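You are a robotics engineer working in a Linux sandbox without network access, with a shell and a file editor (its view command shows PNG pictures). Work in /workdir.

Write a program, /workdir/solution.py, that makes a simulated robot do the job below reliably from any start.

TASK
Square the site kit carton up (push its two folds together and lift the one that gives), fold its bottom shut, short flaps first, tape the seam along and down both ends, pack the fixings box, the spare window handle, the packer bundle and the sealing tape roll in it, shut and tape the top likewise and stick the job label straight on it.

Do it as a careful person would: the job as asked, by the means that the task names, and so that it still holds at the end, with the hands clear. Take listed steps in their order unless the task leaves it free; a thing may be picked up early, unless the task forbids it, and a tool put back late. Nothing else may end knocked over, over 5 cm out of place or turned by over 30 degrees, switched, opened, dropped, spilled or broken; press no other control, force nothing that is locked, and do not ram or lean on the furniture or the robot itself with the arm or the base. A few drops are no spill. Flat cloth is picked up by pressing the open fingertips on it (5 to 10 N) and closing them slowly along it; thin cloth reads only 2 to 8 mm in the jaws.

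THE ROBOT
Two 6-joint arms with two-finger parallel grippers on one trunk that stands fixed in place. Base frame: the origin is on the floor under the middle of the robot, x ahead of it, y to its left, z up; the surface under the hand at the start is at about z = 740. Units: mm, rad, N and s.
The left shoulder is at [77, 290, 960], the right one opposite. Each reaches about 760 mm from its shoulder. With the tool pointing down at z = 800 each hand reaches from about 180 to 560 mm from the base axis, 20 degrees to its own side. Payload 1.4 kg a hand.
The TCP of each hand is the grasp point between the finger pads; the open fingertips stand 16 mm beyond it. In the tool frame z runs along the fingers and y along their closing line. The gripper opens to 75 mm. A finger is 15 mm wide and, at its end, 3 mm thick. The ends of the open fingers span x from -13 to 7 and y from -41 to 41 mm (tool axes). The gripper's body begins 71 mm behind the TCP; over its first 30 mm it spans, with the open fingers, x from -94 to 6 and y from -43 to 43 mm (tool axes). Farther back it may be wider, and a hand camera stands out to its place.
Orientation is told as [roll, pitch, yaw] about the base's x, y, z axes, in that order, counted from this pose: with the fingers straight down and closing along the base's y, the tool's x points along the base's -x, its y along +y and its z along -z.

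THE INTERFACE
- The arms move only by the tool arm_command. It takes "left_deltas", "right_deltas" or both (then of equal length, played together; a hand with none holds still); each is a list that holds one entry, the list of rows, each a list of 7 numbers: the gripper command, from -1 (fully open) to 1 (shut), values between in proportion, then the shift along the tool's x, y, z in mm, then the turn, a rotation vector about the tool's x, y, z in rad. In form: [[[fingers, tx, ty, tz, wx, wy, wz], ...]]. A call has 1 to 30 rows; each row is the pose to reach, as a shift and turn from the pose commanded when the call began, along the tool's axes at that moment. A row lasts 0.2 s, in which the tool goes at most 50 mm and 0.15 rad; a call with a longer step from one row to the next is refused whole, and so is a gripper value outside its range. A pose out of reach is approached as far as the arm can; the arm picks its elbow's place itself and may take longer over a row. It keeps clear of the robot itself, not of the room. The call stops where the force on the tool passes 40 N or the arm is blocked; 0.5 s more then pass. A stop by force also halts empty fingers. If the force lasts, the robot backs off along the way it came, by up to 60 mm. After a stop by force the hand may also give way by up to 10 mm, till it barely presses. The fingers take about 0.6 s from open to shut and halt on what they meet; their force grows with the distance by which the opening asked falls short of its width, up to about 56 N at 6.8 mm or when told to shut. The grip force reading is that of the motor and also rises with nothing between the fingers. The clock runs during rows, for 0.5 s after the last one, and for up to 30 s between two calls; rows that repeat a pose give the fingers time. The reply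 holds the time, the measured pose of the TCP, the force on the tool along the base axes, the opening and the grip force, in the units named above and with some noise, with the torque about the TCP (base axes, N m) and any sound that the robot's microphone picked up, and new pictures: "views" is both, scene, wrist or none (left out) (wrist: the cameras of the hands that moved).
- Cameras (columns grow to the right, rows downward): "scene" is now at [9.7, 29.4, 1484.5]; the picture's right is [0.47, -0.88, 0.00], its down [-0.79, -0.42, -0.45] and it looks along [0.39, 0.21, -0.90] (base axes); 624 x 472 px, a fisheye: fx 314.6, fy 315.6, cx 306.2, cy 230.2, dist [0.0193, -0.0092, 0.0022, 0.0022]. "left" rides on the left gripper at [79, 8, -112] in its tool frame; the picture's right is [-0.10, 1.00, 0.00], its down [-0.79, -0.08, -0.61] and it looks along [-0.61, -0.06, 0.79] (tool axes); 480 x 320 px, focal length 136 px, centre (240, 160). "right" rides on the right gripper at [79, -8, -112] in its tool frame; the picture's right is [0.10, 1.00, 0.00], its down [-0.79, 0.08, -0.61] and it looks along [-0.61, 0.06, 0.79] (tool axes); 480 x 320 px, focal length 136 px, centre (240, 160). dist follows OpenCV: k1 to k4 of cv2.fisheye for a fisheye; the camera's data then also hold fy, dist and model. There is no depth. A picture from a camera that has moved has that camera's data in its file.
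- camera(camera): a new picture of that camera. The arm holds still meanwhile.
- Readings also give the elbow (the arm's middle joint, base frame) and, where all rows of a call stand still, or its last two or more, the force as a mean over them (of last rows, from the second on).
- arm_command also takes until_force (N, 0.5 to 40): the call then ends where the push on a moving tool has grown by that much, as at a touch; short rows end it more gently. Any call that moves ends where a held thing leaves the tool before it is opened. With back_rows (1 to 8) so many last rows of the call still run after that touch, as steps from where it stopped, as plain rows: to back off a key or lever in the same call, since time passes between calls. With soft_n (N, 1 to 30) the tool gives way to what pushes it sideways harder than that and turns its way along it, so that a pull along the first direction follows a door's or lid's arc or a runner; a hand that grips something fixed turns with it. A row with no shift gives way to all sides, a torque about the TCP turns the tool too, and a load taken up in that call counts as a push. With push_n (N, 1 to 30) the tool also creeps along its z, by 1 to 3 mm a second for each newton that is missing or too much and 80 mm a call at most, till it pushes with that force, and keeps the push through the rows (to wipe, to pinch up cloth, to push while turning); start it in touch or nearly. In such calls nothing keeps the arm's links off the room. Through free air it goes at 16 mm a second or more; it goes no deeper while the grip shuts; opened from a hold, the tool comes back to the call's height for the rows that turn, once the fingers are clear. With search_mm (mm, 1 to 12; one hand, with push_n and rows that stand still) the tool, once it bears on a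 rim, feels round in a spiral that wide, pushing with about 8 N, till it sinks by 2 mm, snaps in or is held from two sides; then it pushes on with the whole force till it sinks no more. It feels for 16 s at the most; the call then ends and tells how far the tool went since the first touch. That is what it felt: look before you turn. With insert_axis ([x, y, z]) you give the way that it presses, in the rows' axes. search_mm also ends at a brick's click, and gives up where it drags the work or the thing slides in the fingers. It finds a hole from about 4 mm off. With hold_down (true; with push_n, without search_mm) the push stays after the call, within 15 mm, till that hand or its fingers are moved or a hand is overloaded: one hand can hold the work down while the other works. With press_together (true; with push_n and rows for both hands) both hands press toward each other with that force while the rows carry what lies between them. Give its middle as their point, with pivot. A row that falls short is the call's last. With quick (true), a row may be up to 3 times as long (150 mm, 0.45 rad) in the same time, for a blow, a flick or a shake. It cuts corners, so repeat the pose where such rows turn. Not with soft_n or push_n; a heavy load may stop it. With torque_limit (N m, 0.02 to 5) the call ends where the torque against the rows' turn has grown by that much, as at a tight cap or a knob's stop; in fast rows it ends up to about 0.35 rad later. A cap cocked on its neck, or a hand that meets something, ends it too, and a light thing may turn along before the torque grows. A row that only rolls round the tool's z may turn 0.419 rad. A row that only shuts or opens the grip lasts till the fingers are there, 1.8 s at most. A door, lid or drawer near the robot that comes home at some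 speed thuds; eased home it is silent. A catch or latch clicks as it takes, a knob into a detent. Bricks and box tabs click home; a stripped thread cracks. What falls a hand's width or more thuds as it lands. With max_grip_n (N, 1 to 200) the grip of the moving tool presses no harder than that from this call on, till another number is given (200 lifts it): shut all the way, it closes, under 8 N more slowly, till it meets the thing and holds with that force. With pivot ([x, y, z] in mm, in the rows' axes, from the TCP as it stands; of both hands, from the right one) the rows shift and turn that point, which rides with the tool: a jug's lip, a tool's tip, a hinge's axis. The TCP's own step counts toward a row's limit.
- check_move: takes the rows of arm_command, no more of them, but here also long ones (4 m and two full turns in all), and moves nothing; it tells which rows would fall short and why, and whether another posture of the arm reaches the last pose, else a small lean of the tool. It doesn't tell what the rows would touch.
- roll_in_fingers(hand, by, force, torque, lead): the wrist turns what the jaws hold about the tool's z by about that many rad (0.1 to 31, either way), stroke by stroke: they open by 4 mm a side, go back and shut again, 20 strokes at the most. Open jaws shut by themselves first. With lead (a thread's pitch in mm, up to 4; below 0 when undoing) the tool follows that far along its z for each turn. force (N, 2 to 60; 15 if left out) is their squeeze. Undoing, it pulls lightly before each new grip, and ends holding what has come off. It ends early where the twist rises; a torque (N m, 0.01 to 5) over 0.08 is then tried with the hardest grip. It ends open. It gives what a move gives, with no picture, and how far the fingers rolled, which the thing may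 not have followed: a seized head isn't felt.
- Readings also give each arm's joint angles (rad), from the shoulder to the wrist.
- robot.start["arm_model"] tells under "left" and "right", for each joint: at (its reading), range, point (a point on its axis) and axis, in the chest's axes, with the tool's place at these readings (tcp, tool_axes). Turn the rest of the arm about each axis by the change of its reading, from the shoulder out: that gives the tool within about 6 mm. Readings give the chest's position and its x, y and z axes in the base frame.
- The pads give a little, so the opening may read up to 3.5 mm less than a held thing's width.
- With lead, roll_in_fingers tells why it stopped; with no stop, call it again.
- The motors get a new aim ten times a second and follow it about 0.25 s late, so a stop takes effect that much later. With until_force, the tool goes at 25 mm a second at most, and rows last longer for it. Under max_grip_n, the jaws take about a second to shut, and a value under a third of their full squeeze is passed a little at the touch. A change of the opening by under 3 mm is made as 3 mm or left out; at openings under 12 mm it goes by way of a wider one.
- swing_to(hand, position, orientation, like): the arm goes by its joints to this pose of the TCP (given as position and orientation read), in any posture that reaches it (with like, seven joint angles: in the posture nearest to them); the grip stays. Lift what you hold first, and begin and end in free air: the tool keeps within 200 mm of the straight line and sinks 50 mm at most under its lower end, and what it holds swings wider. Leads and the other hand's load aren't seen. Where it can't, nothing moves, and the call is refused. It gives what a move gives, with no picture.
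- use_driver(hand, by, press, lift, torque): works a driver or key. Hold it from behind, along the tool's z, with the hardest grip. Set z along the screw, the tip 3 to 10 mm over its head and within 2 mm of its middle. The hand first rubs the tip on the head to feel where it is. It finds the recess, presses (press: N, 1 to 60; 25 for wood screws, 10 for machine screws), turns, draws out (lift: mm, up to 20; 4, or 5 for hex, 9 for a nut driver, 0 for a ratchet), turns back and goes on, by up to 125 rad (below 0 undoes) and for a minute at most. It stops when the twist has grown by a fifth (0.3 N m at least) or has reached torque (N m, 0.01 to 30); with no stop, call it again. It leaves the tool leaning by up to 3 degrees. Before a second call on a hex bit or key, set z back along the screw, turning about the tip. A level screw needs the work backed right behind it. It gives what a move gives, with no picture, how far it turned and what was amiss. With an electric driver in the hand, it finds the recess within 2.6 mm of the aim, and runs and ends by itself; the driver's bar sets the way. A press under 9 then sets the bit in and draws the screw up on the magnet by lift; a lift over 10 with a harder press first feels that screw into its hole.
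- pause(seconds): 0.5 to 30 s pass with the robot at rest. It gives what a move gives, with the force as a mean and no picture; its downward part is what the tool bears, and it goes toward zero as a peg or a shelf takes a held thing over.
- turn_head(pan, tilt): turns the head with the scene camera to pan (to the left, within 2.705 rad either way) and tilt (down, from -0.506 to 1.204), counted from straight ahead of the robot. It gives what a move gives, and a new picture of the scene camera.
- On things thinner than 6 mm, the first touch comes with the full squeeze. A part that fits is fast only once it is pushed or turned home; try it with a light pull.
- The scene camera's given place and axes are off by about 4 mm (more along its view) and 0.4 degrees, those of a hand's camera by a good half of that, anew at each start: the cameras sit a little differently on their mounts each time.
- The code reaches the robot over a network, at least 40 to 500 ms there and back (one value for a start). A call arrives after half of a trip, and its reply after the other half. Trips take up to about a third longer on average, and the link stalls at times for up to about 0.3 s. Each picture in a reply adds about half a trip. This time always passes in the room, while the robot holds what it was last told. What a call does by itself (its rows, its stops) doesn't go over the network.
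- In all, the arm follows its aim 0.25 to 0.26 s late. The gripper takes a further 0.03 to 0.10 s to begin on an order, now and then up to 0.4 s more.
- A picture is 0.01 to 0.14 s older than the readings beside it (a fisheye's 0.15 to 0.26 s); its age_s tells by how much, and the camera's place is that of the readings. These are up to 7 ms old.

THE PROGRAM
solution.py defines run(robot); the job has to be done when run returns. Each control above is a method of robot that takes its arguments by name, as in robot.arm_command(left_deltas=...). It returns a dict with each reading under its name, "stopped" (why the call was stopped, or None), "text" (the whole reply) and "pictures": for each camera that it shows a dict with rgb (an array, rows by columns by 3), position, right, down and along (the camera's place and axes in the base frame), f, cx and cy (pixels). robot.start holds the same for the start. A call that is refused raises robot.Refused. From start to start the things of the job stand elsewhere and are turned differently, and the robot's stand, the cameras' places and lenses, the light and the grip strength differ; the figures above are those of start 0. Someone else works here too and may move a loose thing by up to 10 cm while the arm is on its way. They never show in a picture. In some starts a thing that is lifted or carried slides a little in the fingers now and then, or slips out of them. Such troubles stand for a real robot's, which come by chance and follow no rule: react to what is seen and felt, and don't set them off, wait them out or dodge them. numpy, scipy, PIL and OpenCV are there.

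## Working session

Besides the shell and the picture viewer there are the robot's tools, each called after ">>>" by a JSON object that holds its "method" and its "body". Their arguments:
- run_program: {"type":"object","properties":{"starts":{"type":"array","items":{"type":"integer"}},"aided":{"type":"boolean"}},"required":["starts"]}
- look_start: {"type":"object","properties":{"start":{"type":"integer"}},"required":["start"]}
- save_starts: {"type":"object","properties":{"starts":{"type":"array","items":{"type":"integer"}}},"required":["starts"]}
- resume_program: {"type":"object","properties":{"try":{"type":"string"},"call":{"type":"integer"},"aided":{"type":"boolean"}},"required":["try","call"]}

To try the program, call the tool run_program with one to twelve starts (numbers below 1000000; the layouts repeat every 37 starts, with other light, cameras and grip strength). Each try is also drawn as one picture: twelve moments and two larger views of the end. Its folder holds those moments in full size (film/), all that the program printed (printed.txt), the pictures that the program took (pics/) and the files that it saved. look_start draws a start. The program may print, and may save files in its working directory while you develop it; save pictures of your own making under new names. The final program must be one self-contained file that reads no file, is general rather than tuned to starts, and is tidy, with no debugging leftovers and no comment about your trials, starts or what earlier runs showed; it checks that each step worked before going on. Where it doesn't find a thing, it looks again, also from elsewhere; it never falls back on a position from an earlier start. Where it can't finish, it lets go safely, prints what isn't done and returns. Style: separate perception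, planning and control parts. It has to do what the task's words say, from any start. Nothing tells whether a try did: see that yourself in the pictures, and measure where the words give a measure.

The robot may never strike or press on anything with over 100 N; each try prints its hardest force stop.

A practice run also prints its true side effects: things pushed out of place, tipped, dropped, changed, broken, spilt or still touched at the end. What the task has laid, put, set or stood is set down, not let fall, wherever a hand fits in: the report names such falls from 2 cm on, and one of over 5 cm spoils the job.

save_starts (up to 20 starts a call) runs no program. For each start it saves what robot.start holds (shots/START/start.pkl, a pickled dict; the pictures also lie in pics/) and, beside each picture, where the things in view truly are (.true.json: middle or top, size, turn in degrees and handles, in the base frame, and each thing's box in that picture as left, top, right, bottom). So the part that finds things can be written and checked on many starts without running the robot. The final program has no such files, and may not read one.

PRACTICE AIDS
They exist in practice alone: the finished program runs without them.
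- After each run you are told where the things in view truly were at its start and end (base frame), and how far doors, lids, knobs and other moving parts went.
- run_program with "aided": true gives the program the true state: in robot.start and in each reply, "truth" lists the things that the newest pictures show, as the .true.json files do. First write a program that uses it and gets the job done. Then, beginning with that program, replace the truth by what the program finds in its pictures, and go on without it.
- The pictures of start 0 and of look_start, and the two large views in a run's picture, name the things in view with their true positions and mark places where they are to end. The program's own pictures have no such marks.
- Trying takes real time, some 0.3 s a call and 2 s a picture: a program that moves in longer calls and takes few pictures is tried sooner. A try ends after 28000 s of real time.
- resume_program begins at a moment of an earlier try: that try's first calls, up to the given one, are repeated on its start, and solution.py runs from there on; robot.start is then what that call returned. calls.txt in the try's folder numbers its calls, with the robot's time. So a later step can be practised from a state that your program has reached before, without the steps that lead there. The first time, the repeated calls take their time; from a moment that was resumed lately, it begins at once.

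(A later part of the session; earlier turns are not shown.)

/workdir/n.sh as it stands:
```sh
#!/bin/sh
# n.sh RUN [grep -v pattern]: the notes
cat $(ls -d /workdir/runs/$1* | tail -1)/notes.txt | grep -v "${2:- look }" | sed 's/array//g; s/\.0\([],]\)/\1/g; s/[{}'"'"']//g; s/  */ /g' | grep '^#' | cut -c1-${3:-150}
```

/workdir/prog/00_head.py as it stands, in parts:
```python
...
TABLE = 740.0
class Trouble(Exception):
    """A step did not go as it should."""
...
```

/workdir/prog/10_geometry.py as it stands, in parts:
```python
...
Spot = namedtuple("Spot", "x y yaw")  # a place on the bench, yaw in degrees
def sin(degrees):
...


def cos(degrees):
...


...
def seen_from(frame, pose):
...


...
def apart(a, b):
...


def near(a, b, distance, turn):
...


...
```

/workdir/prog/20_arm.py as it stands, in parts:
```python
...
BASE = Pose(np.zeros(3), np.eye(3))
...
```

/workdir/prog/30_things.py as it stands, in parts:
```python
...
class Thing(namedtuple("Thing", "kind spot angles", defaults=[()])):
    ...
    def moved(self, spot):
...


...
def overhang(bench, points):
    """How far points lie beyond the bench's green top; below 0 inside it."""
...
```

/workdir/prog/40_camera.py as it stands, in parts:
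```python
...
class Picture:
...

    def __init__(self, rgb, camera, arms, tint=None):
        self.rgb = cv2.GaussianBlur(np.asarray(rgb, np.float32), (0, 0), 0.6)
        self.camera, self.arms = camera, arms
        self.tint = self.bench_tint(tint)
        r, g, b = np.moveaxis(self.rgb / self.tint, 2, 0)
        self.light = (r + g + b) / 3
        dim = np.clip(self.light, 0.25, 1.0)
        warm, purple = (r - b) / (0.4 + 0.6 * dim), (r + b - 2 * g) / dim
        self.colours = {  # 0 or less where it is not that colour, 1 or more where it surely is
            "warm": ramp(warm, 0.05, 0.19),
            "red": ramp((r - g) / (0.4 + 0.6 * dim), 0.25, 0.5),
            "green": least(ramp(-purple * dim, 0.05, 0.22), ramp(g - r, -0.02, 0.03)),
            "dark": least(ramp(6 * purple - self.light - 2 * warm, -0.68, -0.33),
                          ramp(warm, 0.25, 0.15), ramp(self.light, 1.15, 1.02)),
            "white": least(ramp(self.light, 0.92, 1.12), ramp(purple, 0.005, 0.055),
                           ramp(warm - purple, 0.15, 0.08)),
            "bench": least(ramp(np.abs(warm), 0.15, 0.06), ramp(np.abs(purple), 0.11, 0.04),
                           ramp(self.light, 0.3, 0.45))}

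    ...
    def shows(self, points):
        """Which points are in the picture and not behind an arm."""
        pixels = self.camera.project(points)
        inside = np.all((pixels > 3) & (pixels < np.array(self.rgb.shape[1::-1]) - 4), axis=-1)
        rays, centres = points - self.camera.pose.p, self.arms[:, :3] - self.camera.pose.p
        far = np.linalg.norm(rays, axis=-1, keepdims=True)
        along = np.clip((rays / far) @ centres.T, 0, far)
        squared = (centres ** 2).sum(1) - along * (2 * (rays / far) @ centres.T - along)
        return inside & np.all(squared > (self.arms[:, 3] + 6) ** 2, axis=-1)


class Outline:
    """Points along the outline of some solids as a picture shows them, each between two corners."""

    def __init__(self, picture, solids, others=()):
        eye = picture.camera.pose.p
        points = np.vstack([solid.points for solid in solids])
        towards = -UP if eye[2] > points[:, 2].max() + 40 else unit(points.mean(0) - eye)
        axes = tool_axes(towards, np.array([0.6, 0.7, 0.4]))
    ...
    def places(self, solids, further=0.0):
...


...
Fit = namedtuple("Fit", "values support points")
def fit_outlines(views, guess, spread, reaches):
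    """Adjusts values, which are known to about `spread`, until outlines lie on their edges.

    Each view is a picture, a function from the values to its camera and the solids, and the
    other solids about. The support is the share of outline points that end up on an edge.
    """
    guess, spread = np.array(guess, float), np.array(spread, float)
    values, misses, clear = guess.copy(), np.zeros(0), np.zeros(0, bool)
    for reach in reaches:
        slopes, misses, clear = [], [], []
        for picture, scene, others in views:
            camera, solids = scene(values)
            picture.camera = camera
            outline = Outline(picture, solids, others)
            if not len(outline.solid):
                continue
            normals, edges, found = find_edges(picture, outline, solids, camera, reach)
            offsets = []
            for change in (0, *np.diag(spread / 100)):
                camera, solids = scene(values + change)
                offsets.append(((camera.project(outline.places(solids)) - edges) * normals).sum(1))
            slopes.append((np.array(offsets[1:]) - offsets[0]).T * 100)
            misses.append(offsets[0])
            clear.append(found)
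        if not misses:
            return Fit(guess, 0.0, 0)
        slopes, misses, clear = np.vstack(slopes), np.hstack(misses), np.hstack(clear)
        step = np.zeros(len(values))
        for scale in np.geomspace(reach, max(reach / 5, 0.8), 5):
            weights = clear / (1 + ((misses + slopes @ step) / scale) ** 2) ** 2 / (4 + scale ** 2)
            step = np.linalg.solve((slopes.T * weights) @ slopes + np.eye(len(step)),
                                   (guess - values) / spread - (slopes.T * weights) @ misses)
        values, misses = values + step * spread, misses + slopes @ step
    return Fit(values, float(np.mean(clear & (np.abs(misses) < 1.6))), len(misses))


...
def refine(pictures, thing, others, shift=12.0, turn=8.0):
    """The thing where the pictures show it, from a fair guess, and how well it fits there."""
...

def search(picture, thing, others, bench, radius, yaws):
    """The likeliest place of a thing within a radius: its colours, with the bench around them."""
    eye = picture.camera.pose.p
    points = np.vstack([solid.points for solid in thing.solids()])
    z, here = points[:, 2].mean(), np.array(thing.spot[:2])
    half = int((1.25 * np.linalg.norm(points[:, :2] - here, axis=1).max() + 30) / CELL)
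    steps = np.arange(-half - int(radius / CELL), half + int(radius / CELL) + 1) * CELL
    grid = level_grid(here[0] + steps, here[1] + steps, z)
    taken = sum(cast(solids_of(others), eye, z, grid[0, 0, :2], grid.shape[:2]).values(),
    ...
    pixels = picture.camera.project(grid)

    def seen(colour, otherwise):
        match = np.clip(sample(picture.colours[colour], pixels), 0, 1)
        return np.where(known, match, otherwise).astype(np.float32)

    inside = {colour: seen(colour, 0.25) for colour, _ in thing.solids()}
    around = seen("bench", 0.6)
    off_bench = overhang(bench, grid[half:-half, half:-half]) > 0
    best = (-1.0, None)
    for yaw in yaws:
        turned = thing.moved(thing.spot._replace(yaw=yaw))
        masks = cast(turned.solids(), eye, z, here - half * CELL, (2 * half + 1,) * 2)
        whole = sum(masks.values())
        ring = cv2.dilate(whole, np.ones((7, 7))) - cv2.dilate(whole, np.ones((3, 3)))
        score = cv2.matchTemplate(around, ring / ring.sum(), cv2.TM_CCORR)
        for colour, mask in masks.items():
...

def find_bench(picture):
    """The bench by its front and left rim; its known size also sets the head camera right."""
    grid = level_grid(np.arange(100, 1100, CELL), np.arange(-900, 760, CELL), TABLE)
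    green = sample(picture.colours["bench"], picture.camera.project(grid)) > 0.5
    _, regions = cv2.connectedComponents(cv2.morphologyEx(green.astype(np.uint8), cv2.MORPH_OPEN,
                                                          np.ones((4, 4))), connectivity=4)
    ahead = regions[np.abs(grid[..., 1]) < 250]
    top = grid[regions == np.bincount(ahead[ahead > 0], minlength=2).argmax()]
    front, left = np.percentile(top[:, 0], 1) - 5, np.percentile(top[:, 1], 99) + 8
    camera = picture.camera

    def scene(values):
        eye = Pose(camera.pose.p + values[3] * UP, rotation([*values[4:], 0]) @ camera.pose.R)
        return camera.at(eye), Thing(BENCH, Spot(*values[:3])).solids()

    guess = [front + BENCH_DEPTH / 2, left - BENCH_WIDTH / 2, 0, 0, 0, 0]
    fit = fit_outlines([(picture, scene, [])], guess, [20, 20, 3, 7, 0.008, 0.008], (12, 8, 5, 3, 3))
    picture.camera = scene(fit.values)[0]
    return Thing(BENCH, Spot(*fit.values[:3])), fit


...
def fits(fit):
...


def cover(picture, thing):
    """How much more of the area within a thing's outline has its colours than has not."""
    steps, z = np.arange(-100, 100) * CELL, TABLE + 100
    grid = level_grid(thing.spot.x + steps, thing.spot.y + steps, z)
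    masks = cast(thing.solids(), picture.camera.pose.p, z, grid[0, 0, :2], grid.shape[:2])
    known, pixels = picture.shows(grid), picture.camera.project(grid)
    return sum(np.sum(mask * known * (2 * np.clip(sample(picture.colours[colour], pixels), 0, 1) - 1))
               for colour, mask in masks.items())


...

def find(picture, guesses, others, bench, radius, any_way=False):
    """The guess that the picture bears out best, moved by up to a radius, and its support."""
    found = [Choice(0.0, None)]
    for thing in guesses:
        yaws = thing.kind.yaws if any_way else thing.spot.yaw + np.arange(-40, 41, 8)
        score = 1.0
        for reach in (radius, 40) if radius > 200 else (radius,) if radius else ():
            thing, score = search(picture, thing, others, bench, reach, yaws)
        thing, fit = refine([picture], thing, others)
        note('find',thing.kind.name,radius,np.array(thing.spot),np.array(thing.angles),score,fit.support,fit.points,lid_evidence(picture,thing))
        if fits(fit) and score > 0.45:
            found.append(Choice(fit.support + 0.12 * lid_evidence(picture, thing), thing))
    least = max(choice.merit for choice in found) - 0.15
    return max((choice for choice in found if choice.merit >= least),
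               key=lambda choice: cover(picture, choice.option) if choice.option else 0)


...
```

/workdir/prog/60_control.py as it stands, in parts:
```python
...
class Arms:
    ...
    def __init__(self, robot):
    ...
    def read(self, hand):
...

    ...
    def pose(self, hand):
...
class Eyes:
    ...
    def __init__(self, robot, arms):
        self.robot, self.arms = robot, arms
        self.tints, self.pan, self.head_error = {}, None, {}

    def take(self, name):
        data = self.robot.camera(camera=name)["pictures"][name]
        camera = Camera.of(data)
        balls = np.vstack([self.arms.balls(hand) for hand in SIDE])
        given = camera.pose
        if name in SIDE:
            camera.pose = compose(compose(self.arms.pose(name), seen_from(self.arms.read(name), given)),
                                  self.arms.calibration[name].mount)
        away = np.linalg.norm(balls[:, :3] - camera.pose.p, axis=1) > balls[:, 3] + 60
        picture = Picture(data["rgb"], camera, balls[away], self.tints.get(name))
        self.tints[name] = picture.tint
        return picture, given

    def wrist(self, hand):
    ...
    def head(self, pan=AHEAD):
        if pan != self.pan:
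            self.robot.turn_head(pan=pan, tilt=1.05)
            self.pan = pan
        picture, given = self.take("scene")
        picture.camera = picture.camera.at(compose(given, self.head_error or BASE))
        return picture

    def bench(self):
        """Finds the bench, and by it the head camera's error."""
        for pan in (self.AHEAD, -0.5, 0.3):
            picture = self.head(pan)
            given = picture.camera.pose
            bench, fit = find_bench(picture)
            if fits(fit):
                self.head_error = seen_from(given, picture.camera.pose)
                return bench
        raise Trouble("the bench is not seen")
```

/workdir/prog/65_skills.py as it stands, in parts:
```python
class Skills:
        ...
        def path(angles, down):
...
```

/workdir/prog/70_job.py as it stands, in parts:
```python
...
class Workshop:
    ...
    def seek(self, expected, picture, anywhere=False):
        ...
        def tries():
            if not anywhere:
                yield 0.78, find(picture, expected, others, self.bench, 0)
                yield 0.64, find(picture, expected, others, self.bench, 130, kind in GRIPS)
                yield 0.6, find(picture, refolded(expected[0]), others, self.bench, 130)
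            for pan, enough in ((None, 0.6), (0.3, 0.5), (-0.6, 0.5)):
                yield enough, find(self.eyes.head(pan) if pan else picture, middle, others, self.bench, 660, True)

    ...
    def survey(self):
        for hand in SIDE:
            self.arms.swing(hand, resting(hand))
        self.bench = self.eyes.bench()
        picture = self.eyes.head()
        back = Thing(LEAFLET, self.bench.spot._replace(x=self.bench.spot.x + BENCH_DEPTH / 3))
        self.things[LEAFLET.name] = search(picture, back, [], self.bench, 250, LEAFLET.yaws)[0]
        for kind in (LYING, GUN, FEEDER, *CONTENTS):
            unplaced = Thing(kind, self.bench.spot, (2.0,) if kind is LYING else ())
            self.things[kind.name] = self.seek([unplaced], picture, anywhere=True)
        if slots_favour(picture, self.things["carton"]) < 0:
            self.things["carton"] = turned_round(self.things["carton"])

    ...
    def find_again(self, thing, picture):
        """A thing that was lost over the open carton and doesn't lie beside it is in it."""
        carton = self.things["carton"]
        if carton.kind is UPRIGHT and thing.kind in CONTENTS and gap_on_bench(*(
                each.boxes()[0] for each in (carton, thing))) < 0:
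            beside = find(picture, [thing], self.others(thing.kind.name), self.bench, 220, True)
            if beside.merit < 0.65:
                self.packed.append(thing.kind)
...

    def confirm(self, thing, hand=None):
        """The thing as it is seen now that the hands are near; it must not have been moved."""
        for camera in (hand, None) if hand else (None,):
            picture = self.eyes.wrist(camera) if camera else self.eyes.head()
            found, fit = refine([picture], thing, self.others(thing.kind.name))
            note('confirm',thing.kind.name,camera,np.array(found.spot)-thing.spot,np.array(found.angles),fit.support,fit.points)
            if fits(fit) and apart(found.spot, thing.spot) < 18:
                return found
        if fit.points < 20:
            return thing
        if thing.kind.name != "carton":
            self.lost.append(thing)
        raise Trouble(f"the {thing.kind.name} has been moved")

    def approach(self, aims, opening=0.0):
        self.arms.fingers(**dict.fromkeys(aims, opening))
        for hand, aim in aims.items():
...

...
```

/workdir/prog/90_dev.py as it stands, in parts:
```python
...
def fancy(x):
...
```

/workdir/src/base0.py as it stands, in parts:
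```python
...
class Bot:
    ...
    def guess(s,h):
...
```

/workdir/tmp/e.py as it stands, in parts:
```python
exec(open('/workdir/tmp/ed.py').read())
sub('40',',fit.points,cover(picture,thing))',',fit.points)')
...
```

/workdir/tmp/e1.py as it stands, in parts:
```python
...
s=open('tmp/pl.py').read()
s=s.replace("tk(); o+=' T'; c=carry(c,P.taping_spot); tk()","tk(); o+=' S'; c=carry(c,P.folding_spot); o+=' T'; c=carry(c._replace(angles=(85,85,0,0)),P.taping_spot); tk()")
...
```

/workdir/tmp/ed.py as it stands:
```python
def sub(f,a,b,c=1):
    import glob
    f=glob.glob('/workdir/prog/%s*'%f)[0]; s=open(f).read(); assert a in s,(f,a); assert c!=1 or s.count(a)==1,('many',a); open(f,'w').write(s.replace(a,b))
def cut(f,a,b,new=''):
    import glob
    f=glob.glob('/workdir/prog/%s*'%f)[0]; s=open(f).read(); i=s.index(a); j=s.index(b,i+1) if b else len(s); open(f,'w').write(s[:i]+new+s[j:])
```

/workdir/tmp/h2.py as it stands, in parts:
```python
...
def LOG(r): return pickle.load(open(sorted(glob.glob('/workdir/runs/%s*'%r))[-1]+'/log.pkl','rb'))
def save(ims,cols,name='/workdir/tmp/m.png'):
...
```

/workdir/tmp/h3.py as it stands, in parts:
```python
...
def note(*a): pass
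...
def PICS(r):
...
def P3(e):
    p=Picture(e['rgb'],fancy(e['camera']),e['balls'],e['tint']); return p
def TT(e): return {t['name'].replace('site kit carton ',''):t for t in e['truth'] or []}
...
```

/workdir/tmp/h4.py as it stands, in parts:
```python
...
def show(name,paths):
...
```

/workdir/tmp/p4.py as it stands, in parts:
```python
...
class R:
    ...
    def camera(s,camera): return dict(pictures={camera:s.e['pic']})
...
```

View /workdir/tmp/m.png

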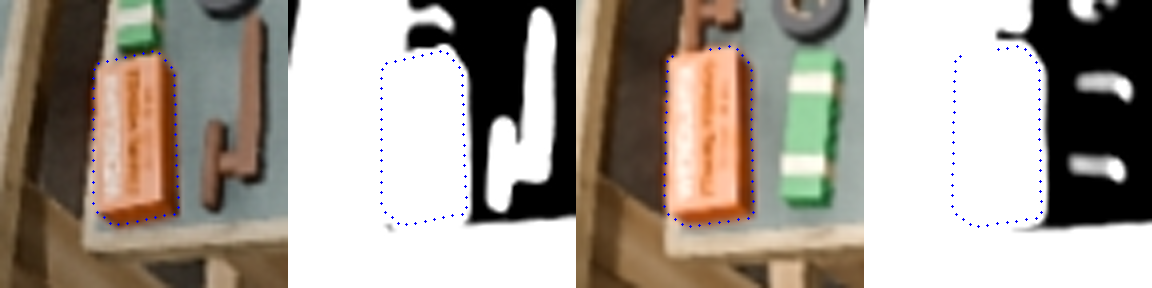

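```bash
cd /workdir && sed -n '/^def overhang/,/^$/p;/^def refolded/,/^$/p;/^def uncreased/,/^$/p' prog/30_things.py; python3 - <<'E'
exec(open('/workdir/tmp/ed.py').read())
sub('40','''    def __init__(self, rgb, camera, arms, tint=None):''','''    def __init__(self, rgb, camera, arms, tint, bench):''')
sub('40','self.camera, self.arms = camera, arms','self.camera, self.arms, self.bench = camera, arms, bench')
sub('40','''        return inside & np.all(squared > (self.arms[:, 3] + 6) ** 2, axis=-1)
''','''        return inside & np.all(squared > (self.arms[:, 3] + 6) ** 2, axis=-1)

    def against_bench(self, points):
        """Which points have the bench behind them. Its rim and the floor have the things' colours."""
        if self.bench is None:
            return np.ones(len(points), bool)
        eye = self.camera.pose.p
        behind = eye + (points - eye) * (eye[2] - TABLE) / np.maximum(eye[2] - points[:, 2:], 1.0)
        return overhang(self.bench, behind) < -8
''')
sub('40','''    other solids about. The support is the share of outline points that end up on an edge.
''','''    other solids about. The support is the share of outline points that end up on an edge,
    of those where an edge can be expected to show.
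''')
sub('40','''    values, misses, clear = guess.copy(), np.zeros(0), np.zeros(0, bool)
    for reach in reaches:
        slopes, misses, clear = [], [], []
''','''    values = guess.copy()
    for reach in reaches:
        slopes, misses, clear, counts = [], [], [], []
''')
sub('40','''            offsets = []
''','''            counts.append(picture.against_bench(outline.places(solids)))
            offsets = []
''')
sub('40','''    return Fit(values, float(np.mean(clear & (np.abs(misses) < 1.6))), len(misses))''',
'''    met = clear & (np.abs(misses) < 1.6)
    count = np.sum(met | np.hstack(counts))
    return Fit(values, met.sum() / max(count, 0.65 * len(met)), count)''')
sub('40','''def cover(picture, thing):''','''def has_moved(picture, thing, others):
    """Whether the picture suits some other place clearly better. Arms may hide much of the thing."""
    found, fit = refine([picture], thing, others)
    note('confirm',thing.kind.name,np.array(found.spot)-thing.spot,np.array(found.angles),fit.support,fit.points)
    if fit.support > 0.65 and fit.points > 40:
        return not near(found.spot, thing.spot, 11, 5)
    here, elsewhere = (search(picture, thing, others, radius, thing.spot.yaw + np.arange(-turn, turn + 1, 8))[1]
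                       for radius, turn in ((8, 0), (110, 32)))
    note('scores',here,elsewhere)
    return elsewhere > here + 0.03


def cover(picture, thing):''')
sub('40','def search(picture, thing, others, bench, radius, yaws):','def search(picture, thing, others, radius, yaws):')
sub('40','off_bench = overhang(bench, grid','off_bench = overhang(picture.bench, grid')
sub('40','def find(picture, guesses, others, bench, radius, any_way=False):','def find(picture, guesses, others, radius, any_way=False):')
sub('40','search(picture, thing, others, bench, reach, yaws)','search(picture, thing, others, reach, yaws)')
sub('40','''    least = max(choice.merit for choice in found) - 0.15
    return max((choice for choice in found if choice.merit >= least),''','''    enough = max(choice.merit for choice in found) - 0.15
    return max((choice for choice in found if choice.merit >= enough),''')
sub('70','others, self.bench, ','others, ',0)
sub('70','search(picture, back, [], self.bench, 250','search(picture, back, [], 250')
sub('70','self.others(thing.kind.name), self.bench, 220','self.others(thing.kind.name), 220')
sub('70','self.bench = self.eyes.bench()','self.bench = self.eyes.find_bench()')
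sub('60','self.tints, self.pan, self.head_error = {}, None, {}','self.tints, self.pan, self.head_error, self.bench = {}, None, BASE, None')
sub('60','self.tints.get(name))','self.tints.get(name), self.bench)')
sub('60','self.head_error or BASE','self.head_error')
sub('60','''    def bench(self):
        """Finds the bench, and by it the head camera's error."""
''','''    def find_bench(self):
        """Finds the bench, and by it the head camera's error."""
        self.head_error, self.bench = BASE, None
''')
sub('60','''                self.head_error = seen_from(given, picture.camera.pose)
''','''                self.head_error, self.bench = seen_from(given, picture.camera.pose), bench
''')
sub('60','bench, fit = find_bench(picture)','bench, fit = fit_bench(picture)')
sub('40','def find_bench(picture):','def fit_bench(picture):')
cut('70','    def confirm(self','    def approach(','''    def confirm(self, thing, hand=None):
        """Checks that a thing has not been moved while the hands came. With a hand's camera,
        it gives the thing as that hand has to meet it."""
        others = self.others(thing.kind.name)
        if hand:
            found, fit = refine([self.eyes.wrist(hand)], thing, others)
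            note('confirm',thing.kind.name,hand,np.array(found.spot)-thing.spot,fit.support,fit.points)
            if fits(fit) and apart(found.spot, thing.spot) < 18:
                return found
        if has_moved(self.eyes.head(), thing, others) or hand and fit.support < 0.3 and fit.points > 30:
            if thing.kind.name != "carton":
                self.lost.append(thing)
            raise Trouble(f"the {thing.kind.name} has been moved")
        return thing

''')
E
sed -i "s/e\['balls'\],e\['tint'\])/e['balls'],e['tint'],fancy(e['bench']))/" tmp/h3.py
cat runs/07[567]*/notes.txt | grep "confirm" | grep -v " None " | awk '{print $3,$(NF-1)}' | sort -k1,1 -k2,2n | awk '{a[$1]=a[$1]" "$2} END{for(k in a) print k, substr(a[k],1,90)}'
cat > tmp/mv.py <<'E'
exec(open('/workdir/tmp/h3.py').read())
import os,random
def go(r):
    L=LOG(r); out=[]; N={int(n.split()[0][1:]):n for n in L['notes'] if ' confirm carton' in n}; P=PICS(r); random.seed(1)
    for k,e in enumerate(P):
        if e['n'] not in N or e['cam']!='scene': continue
        T=fancy(e['things']); c=T.pop('carton'); p=P3(e); O=list(T.values())
        def sc(t):
            f,fit=refine([p],t,O)
            a,b=(search(p,t,O,rad,t.spot.yaw+np.arange(-tu,tu+1,8))[1] for rad,tu in ((8,0),(110,32)))
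            return fit.support,fit.points,apart(f.spot,t.spot),b-a,has_moved(p,t,O)
        a=random.random()*360; d=random.choice((25,40,70))
        out.append((r,e['n'],e['step'][:22],sc(c),d,sc(c.moved(Spot(c.spot.x+d*cos(a),c.spot.y+d*sin(a),c.spot.yaw)))))
    return out
from multiprocessing import Pool
with Pool(2) as p: R=sum(p.map(go,[os.path.basename(r) for r in glob.glob('/workdir/runs/077*')]),[])
print(len(R),'max diff unmoved',sorted(round(x[3][3],3) for x in R)[-12:],'min diff moved',sorted(round(x[5][3],3) for x in R)[:12])
for x in R:
    if x[3][4] or not x[5][4]: print(x[:3],np.round(np.array(x[3],float),2).tolist(),x[4],np.round(np.array(x[5],float),2).tolist())
E
OMP_NUM_THREADS=1 python3 tmp/mv.py
```

```text
def uncreased(carton):
    """The sides whose long flaps still stand straight."""
    return [side for side, angle in zip((1, -1), carton.angles[2:]) if angle < 11]

def refolded(thing):
    """The thing with its folds at other angles that they may have taken."""
    if thing.kind is LYING:
        return [thing._replace(angles=(angle,)) for angle in (2.0, 30.0, 60.0, 90.0)]
    pairs = [*itertools.product((0.0, 25.0, 53.0), repeat=2), SHUT[2:]]
    return [thing._replace(angles=(*thing.angles[:2], *pair)) for pair in pairs if thing.angles]

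def overhang(bench, points):
    """How far points lie beyond the bench's green top; below 0 inside it."""
    local = np.abs((points - bench.frame.p) @ bench.frame.R)
    return np.maximum(local[..., 0] - BENCH_DEPTH / 2, local[..., 1] - BENCH_WIDTH / 2)
tape  0.63 0.63 0.64 0.66 0.67 0.68 0.72 0.73 0.73 0.73 0.73 0.74 0.74 0.74 0.75 0.77 0.79 0.79
window  0.00 0.54 0.55 0.77 0.78 0.79 0.81 0.82 0.83 0.83 0.83 0.83 0.84 0.84 0.84 0.85 0.85 0.85
sealing  0.96 0.98 0.98 0.98 0.98 0.98 1.00 1.00 1.00 1.00 1.00 1.00 1.00 1.00 1.00 1.00 1.00 1.00
line  in
self.confirm(thing,  self.confirm(thing,
fixings  0.01 0.63 0.74 0.75 0.88 0.88 0.89 0.99 1.00 1.00 1.00 1.00 1.00 1.00 1.00 1.00 1.00 1.00
label  0.60 0.63 0.64
packer  0.00 0.00 0.00 0.72 0.76 0.79 0.79 0.79 0.80 0.81 0.82 0.82 0.82 0.82 0.82 0.82 0.82 0.82
139 max diff unmoved [np.float32(0.015), np.float32(0.015), np.float32(0.018), np.float32(0.019), np.float32(0.022), np.float32(0.026), np.float32(0.033), np.float32(0.037), np.float32(0.04), np.float32(0.053), np.float32(0.053), np.float32(0.056)] min diff moved [np.float32(0.007), np.float32(0.008), np.float32(0.011), np.float32(0.013), np.float32(0.014), np.float32(0.014), np.float32(0.014), np.float32(0.017), np.float32(0.022), np.float32(0.025), np.float32(0.034), np.float32(0.037)]
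('077_start207', 270, 'fold the bottom long f') [0.95, 35.0, 1.21, 0.06, 1.0] 25 [0.96, 36.0, 24.96, 0.05, 1.0]
('077_start202', 252, 'fold the bottom long f') [0.19, 6.0, 2.09, 0.04, 1.0] 25 [0.13, 10.0, 4.04, 0.01, 0.0]
('077_start202', 273, 'fold the bottom long f') [0.28, 9.0, 3.46, 0.05, 1.0] 25 [0.27, 12.0, 12.94, 0.07, 1.0]
('077_start202', 281, 'fold the bottom long f') [0.28, 9.0, 3.41, 0.05, 1.0] 25 [0.18, 20.0, 4.41, 0.04, 1.0]
('077_start192', 323, 'fold the bottom long f') [0.96, 39.0, 7.17, 0.03, 0.0] 25 [0.96, 39.0, 28.45, 0.02, 0.0]
```

```bash
cd /workdir && python3 - <<'E'
exec(open('/workdir/tmp/ed.py').read())
sub('40','fit.support > 0.65 and fit.points > 40','fit.support > 0.65 and fit.points > 25')
sub('40','elsewhere > here + 0.03','elsewhere > here + 0.07')
E
./n.sh 077_start187 'follow\|bend\|tape \[' 150 | awk -F'[# ]' '$2>=440 && $2<=475' | grep -v "find [fwpst]" | sed 's/(leaf[^)]*), //'; ./n.sh 077_start187 'xxx' 150 | awk -F'[# ]' '$2>=455 && $2<=475' | grep follow;  python3 tmp/v.py 077_start187 -8: 4 1.0 150,90,450,350
```

```text
#446 set 21.80 [-7.7 -0.2 0.6]
#450 find carton 0 [416. -36.5 -16.1] [90. 90. 90.1 89.8] 1.00 0.84 169 1
#450 find carton 0 [417. -36.7 -16.2] [88. 88. 52.9 52.6] 1.00 0.77 200 0
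#450 look [(cart, [416, -36, -16]), (labe, [633, 54, 35]), (fixi, [324, 332, 2]), (wind, [474, 353, -0]), (pack, [317, 208, -
#451 taped 1.00 1.00 [90. 90. 90.1 89.8]
#451 == 6 tape the bottom cpu 3.55 clock 1144.40
#452 find carton 0 [416.1 -36.6 -16.1] [90. 90. 90.2 89.6] 1.00 0.83 169 1
#452 look [(cart, [416, -37, -16]), (labe, [633, 54, 35]), (fixi, [324, 332, 2]), (wind, [474, 353, -0]), (pack, [317, 208, -
#452 shift 1.53 [405 -20 0] (0, left: 65, right: 65)
#456 confirm carton None [-0. 0.1 -0.1] [90. 90. 90.3 89.5] 0.83 169
#457 spread -5.49
#458 spread -5.47
#459 spread -5.32
#464 find carton 0 [406.1 -23.2 -0.7] [90. 90. 90.4 89.5] 1.00 0.86 169 1
#464 find carton 0 [406.4 -23.3 -0.8] [90. 90. 90.4 89.6] 1.00 0.86 169 1
#464 look [(cart, [406, -23, -1]), (labe, [633, 54, 36]), (fixi, [324, 332, 2]), (wind, [474, 353, -0]), (pack, [317, 208, -1
#464 shift 1.21 [420 0 0] (60, left: 45, right: 45)
#467 confirm carton None [-0.3 0.1 0.1] [90. 90. 90.6 89.5] 0.87 169
#468 spread -1.71
#469 spread -3.71
#470 spread -5.23
#475 find carton 0 [413.5 -1.1 2.7] [] 1.00 0.24 146 -1
#475 find carton 0 [404.2 -11.5 1.9] [90. 90. 90.4 89.6] 1.00 0.12 169 -1
#475 find carton 130 [324.7 -5.5 3.1] [] 0.82105446 0.57 150 1
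#475 find carton 130 [301.8 -0.7 3.4] [90. 90. 90.5 89.4] 0.7591593 0.56 178 -1
#475 look [(cart, [325, -6, 3]), (labe, [632, 54, 35]), (fixi, [324, 332, 2]), (wind, [474, 353, -0]), (pack, [317, 208, -10]
#475 TROUBLE no hold is found for the carton
#457 follow left: [-1, -3, 8], right: [-4, 3, 1]
#458 follow left: [4, -5, -1], right: [-4, 3, -0]
#459 follow left: [5, -2, 1], right: [-4, 4, 1]
#460 follow left: [3, -4, 7], right: [-4, 1, 1]
#461 follow left: [4, -1, -3], right: [4, 1, -2]
#468 follow left: [-4, -0, 0], right: [-5, 2, -2]
#469 follow left: [1, -2, 3], right: [1, 2, -0]
#470 follow left: [-0, -3, 5], right: [-3, 2, 1]
#471 follow left: [3, -3, 7], right: [-2, 2, 4]
#472 follow left: [5, -3, 3], right: [4, 4, 1]
452 s None 
456 s None 
464 s None 
467 s None 
475 s None 
477 s None 
479 s None 
481 s None 
```

View /workdir/tmp/m.png

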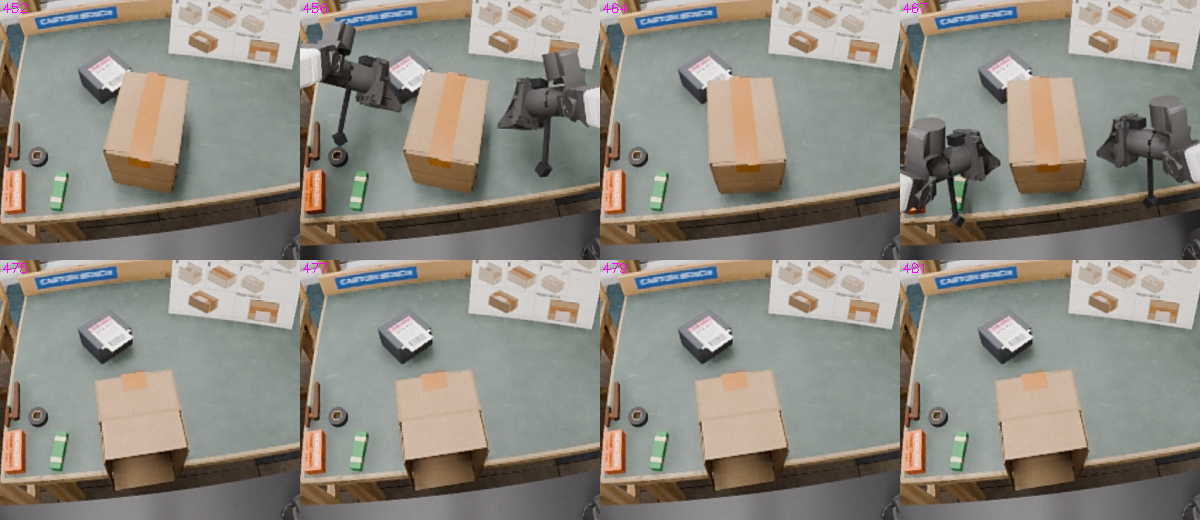

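```bash
cd /workdir && for r in 186:420:525 196:315:386 207:305:338; do IFS=: read s a b <<< "$r"; echo == $s; ./n.sh 077_start$s 'follow\|bend\|tape \[\|find [a-su-z]' 190 | awk -F'[# ]' -v a=$a -v b=$b '$2>=a && $2<=b' | sed 's/(leaf[^)]*), //; s/, (labe.*//' | cut -c1-130; done; for r in 185 187 192 208 211; do grep -h "tape gun" runs/077_start$r/notes.txt | grep "grip\|confirm" | head -2; done
```

```text
== 186
#445 felt [1. 0. 0.] -1.95
#461 short right ["row 8 (row 8: the arm would meet the robots body; short by 3.0 mm and 0.017 rad)"]
#468 short right [row 12 (row 12: joint 4 at its end (1 is at the shoulder); short by 9.0 mm and 0.017 rad)]
#476 caught [ -6.1 -12.2 137.4]
#484 caught [ -7.7 -10.6 135.1]
#492 caught [ -7.2 -10.3 132.5]
#493 TROUBLE what the right hand holds does not go down
#494 short right [row 16 (row 16: joint 4 at its end (1 is at the shoulder); short by 9.0 mm and 0.0 rad)]
#495 short right [row 1 (row 1: joint 4 at its end (1 is at the shoulder); short by 13.0 mm and 0.017 rad)]
#503 caught [ -1.3 -6.6 248.6]
#511 caught [ -1.8 -5.9 245.3]
#519 caught [ -2.2 -5.6 241.5]
#520 TROUBLE what the right hand holds does not go down
#521 short right [row 20 (row 20: joint 4 at its end (1 is at the shoulder); short by 10.0 mm and 0.0 rad)]
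#522 short right [row 3 (row 3: joint 4 at its end (1 is at the shoulder); short by 9.0 mm and 0.0 rad)]
#523 short right [row 4 (row 4: joint 4 at its end (1 is at the shoulder); short by 25.0 mm and 0.052 rad)]
#523 TROUBLE the right hand falls short: row 4 (row 4: joint 4 at its end (1 is at the shoulder); short by 25.0 mm and 0.052 rad)
== 196
#318 find tape gun 0 [ 469.7 -600.9 34. ] [] 1.00 0.68 110 0
#318 look [(cart, [437, -6, -20])
#319 look [(cart, [437, -7, -20])
#322 confirm tape gun right [2.5 2.2 0.9] [] 0.81 151
#329 grip tape gun 21.80 [-0.6 2. -4.5]
#334 confirm carton None [-2.9 1.1 0.1] [88. 88. 50.9 53.6] 0.62 131
#338 TROUBLE stopped in row 14 (right hand): the held thing left the tool; the commanded pose is now the measured one
#341 short left [row 2 (row 2: joint 4 at its end (1 is at the shoulder); short by 23.0 mm and 0.035 rad)]
#341 TROUBLE the left hand falls short: row 2 (row 2: joint 4 at its end (1 is at the shoulder); short by 23.0 mm and 0.035 rad)
#347 find tape gun 0 [ 529.6 -168.2 11. ] [] 1.00 0.05 115 0
#347 find tape gun 130 [ 620. -263.8 115.1] [] 0.808348 0.75 107 0
#347 look [(cart, [533, 144, -2])
#348 taped 0.00 0.00 [88. 88. 50.7 53.6]
#349 find tape gun 0 [ 620.2 -263.9 114.8] [] 1.00 0.75 107 0
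#349 look [(cart, [535, 144, -2])
#353 confirm tape gun right [-1. 1.5 0.9] [] 0.85 71
#361 grip tape gun 0.00 [ 9.2 1. 27.3]
#361 TROUBLE the tape gun is not in the jaws
#365 look [(cart, [535, 144, -2])
#366 taped 0.00 0.00 [88. 88. 50.3 53.5]
#367 find tape gun 0 [ 649.7 -254.4 113.8] [] 1.00 0.75 105 0
#367 look [(cart, [535, 144, -2])
#371 confirm tape gun right [-2.5 0.8 1.1] [] 0.64 83
#379 grip tape gun 24.60 [ 8. -3. 17.7]
#385 TROUBLE stopped in row 3 (right hand): the held thing left the tool; the commanded pose is now the measured one
#385 FAILED in 6 tape the bottom Trouble(stopped in row 3 (right hand): the held thing left the tool; the commanded pose is now th
#385 Traceback (most recent call last):
== 207
#305 == 5 fold the bottom long flaps cpu 2.89 clock 854.40
#308 look [(cart, [423, -26, -18]), (tape, [593, -706, 24])
#309 taped 0.10 0.00 [88. 88. 53.5 52.8]
#310 find tape gun 0 [ 593. -706. 24.2] [] 1.00 0.69 104 0
#310 look [(cart, [423, -26, -18]), (tape, [593, -706, 24])
#313 confirm tape gun right [6.7 0.3 1.5] [] 0.85 91
#321 grip tape gun 0.00 [ 8.3 -3.2 30. ]
#321 TROUBLE the tape gun is not in the jaws
#324 look [(cart, [424, -26, -18]), (tape, [603, -715, 34])
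#325 taped 0.10 0.00 [88. 88. 54.1 53. ]
#326 find tape gun 0 [ 603.2 -715.2 34.6] [] 1.00 0.72 96 0
#326 look [(cart, [424, -26, -18]), (tape, [603, -715, 35])
#329 confirm tape gun right [7.4 0.5 2. ] [] 0.81 91
#337 grip tape gun 0.00 [ 1. -0.3 27.4]
#337 TROUBLE the tape gun is not in the jaws
#269 confirm tape gun right [ 2.1 -0.9 -0.6] [] 0.63 99
#276 grip tape gun 21.70 [ 0.2  0.4 -0. ]
#295 confirm tape gun right [-2.2 -1.3 -0.7] [] 0.84 81
#302 grip tape gun 21.80 [ 0.9 -0.4 -0.8]
#366 confirm tape gun right [8.8 5.1 0.2] [] 0.68 114
#374 grip tape gun 21.80 [-0.   0.1 -2.7]
#276 confirm tape gun right [ 1.9  4.2 -0.1] [] 0.63 100
#283 grip tape gun 21.80 [-1.1  0.8 -1.8]
#296 confirm tape gun right [-0.6 -0.   0.6] [] 0.77 97
#303 grip tape gun 21.80 [ 1.5 -0.7  0.8]
```

```bash
cd /workdir && python3 - <<'E'
exec(open('/workdir/tmp/h3.py').read())
for c in LOG('077_start196')['calls']:
    if 329<=c['n']<=346 or 379<=c['n']:
        R=c['reply']; print(c['n'],'%.0f'%R['clock'],*[np.round(R[k]).astype(int).tolist() for k in ('left_position','right_position','right_force')],R['right_opening'],R['right_gripper_force'],R.get('heard') or '',[s.split(':')[0] for s in c['stack'][1:4]])
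E
python3 tmp/v.py 077_start196 334,347,353,371 2 1.0 120,40,600,360; python3 - <<'E'
exec(open('/workdir/tmp/h3.py').read())
a=np.array(Image.open('/workdir/tmp/m.png'))
P=PICS('077_start207'); save([a,np.vstack([e['rgb'] for e in P if e['n'] in (313,329)])],2)
im=Image.open('/workdir/tmp/m.png'); im.crop((0,0,1440,640)).save('/workdir/tmp/m.png')
E
```

```text
329 812 [122, 577, 1013] [422, -649, 769] [-1, 0, 1] 21.8 55.4  ['fingers', 'grip', 'pick']
330 814 [122, 577, 1013] [424, -647, 772] [2, -3, -5] 21.8 54.6  ['move', 'lift', 'pick']
331 816 [122, 577, 1013] [421, -644, 811] [0, 0, -6] 21.8 54.8  ['move', 'lift', 'pick']
332 818 [122, 577, 1013] [422, -645, 813] [1, -2, -5] 21.8 54.8  ['fingers', 'approach', 'run_the_gun_over']
333 825 [419, 0, 1005] [422, -644, 813] [2, -1, -4] 21.8 54.5  ['move', 'travel', 'approach']
335 832 [407, 7, 926] [423, -645, 814] [0, 0, -6] 21.8 55.0  ['move', 'follow', 'follow']
336 833 [407, 9, 924] [423, -645, 814] [2, -2, -4] 21.8 55.4  ['move', 'follow', 'follow']
337 840 [407, 9, 924] [517, -326, 1048] [4, -3, -3] 21.8 54.9  ['move', 'travel', 'run_the_gun_over']
338 844 [423, -3, 944] [477, -194, 1161] [0, 0, -1] 0.0 36.9 thud ['move', 'travel', 'run_the_gun_over']
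339 846 [423, -3, 944] [477, -190, 1184] [1, 0, 1] 0.0 37.3  ['move', 'relax', 'withdraw']
340 852 [378, 642, 1134] [477, -190, 1185] [0, -1, -1] 0.0 37.3  ['move', 'travel', 'rest']
341 853 [357, 654, 1142] [477, -190, 1185] [0, 1, 0] 0.0 37.2  ['move', 'travel', 'rest']
342 855 [352, 650, 1095] [477, -190, 1185] [1, -1, 0] 0.0 36.4  ['move', 'relax', 'withdraw']
343 859 [118, 574, 1012] [477, -190, 1185] [2, 0, 1] 0.0 36.7  ['move', 'travel', 'rest']
344 860 [118, 574, 1013] [477, -190, 1185] [0, 0, 0] 0.0 36.5  ['rest', 'withdraw', 'attempt']
345 866 [118, 574, 1013] [118, -577, 1015] [0, 1, 1] 0.0 37.0  ['move', 'travel', 'rest']
346 866 [118, 574, 1013] [116, -576, 1014] [0, 1, -1] 0.0 37.5  ['rest', 'withdraw', 'attempt']
379 927 [118, 574, 1012] [684, -306, 798] [-2, -2, 7] 24.6 54.8  ['fingers', 'grip', 'pick']
380 931 [118, 574, 1012] [681, -306, 808] [1, -1, -2] 23.4 48.9  ['move', 'lift', 'pick']
381 933 [118, 574, 1012] [671, -305, 834] [-1, 0, -4] 22.2 54.7  ['move', 'lift', 'pick']
382 938 [118, 574, 1012] [465, -634, 826] [5, -1, -3] 21.8 52.5  ['move', 'travel', 'put']
383 939 [118, 574, 1012] [465, -634, 826] [3, -1, -3] 21.8 52.0  ['move', 'settle', 'lower']
384 940 [118, 574, 1012] [460, -633, 828] [4, -3, -1] 21.8 52.5  ['move', 'settle', 'lower']
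385 942 [118, 574, 1012] [454, -635, 828] [2, -1, -1] 0.0 37.3  ['move', 'settle', 'lower']
334 s None 
347 s None 
353 r None 
371 r None 
```

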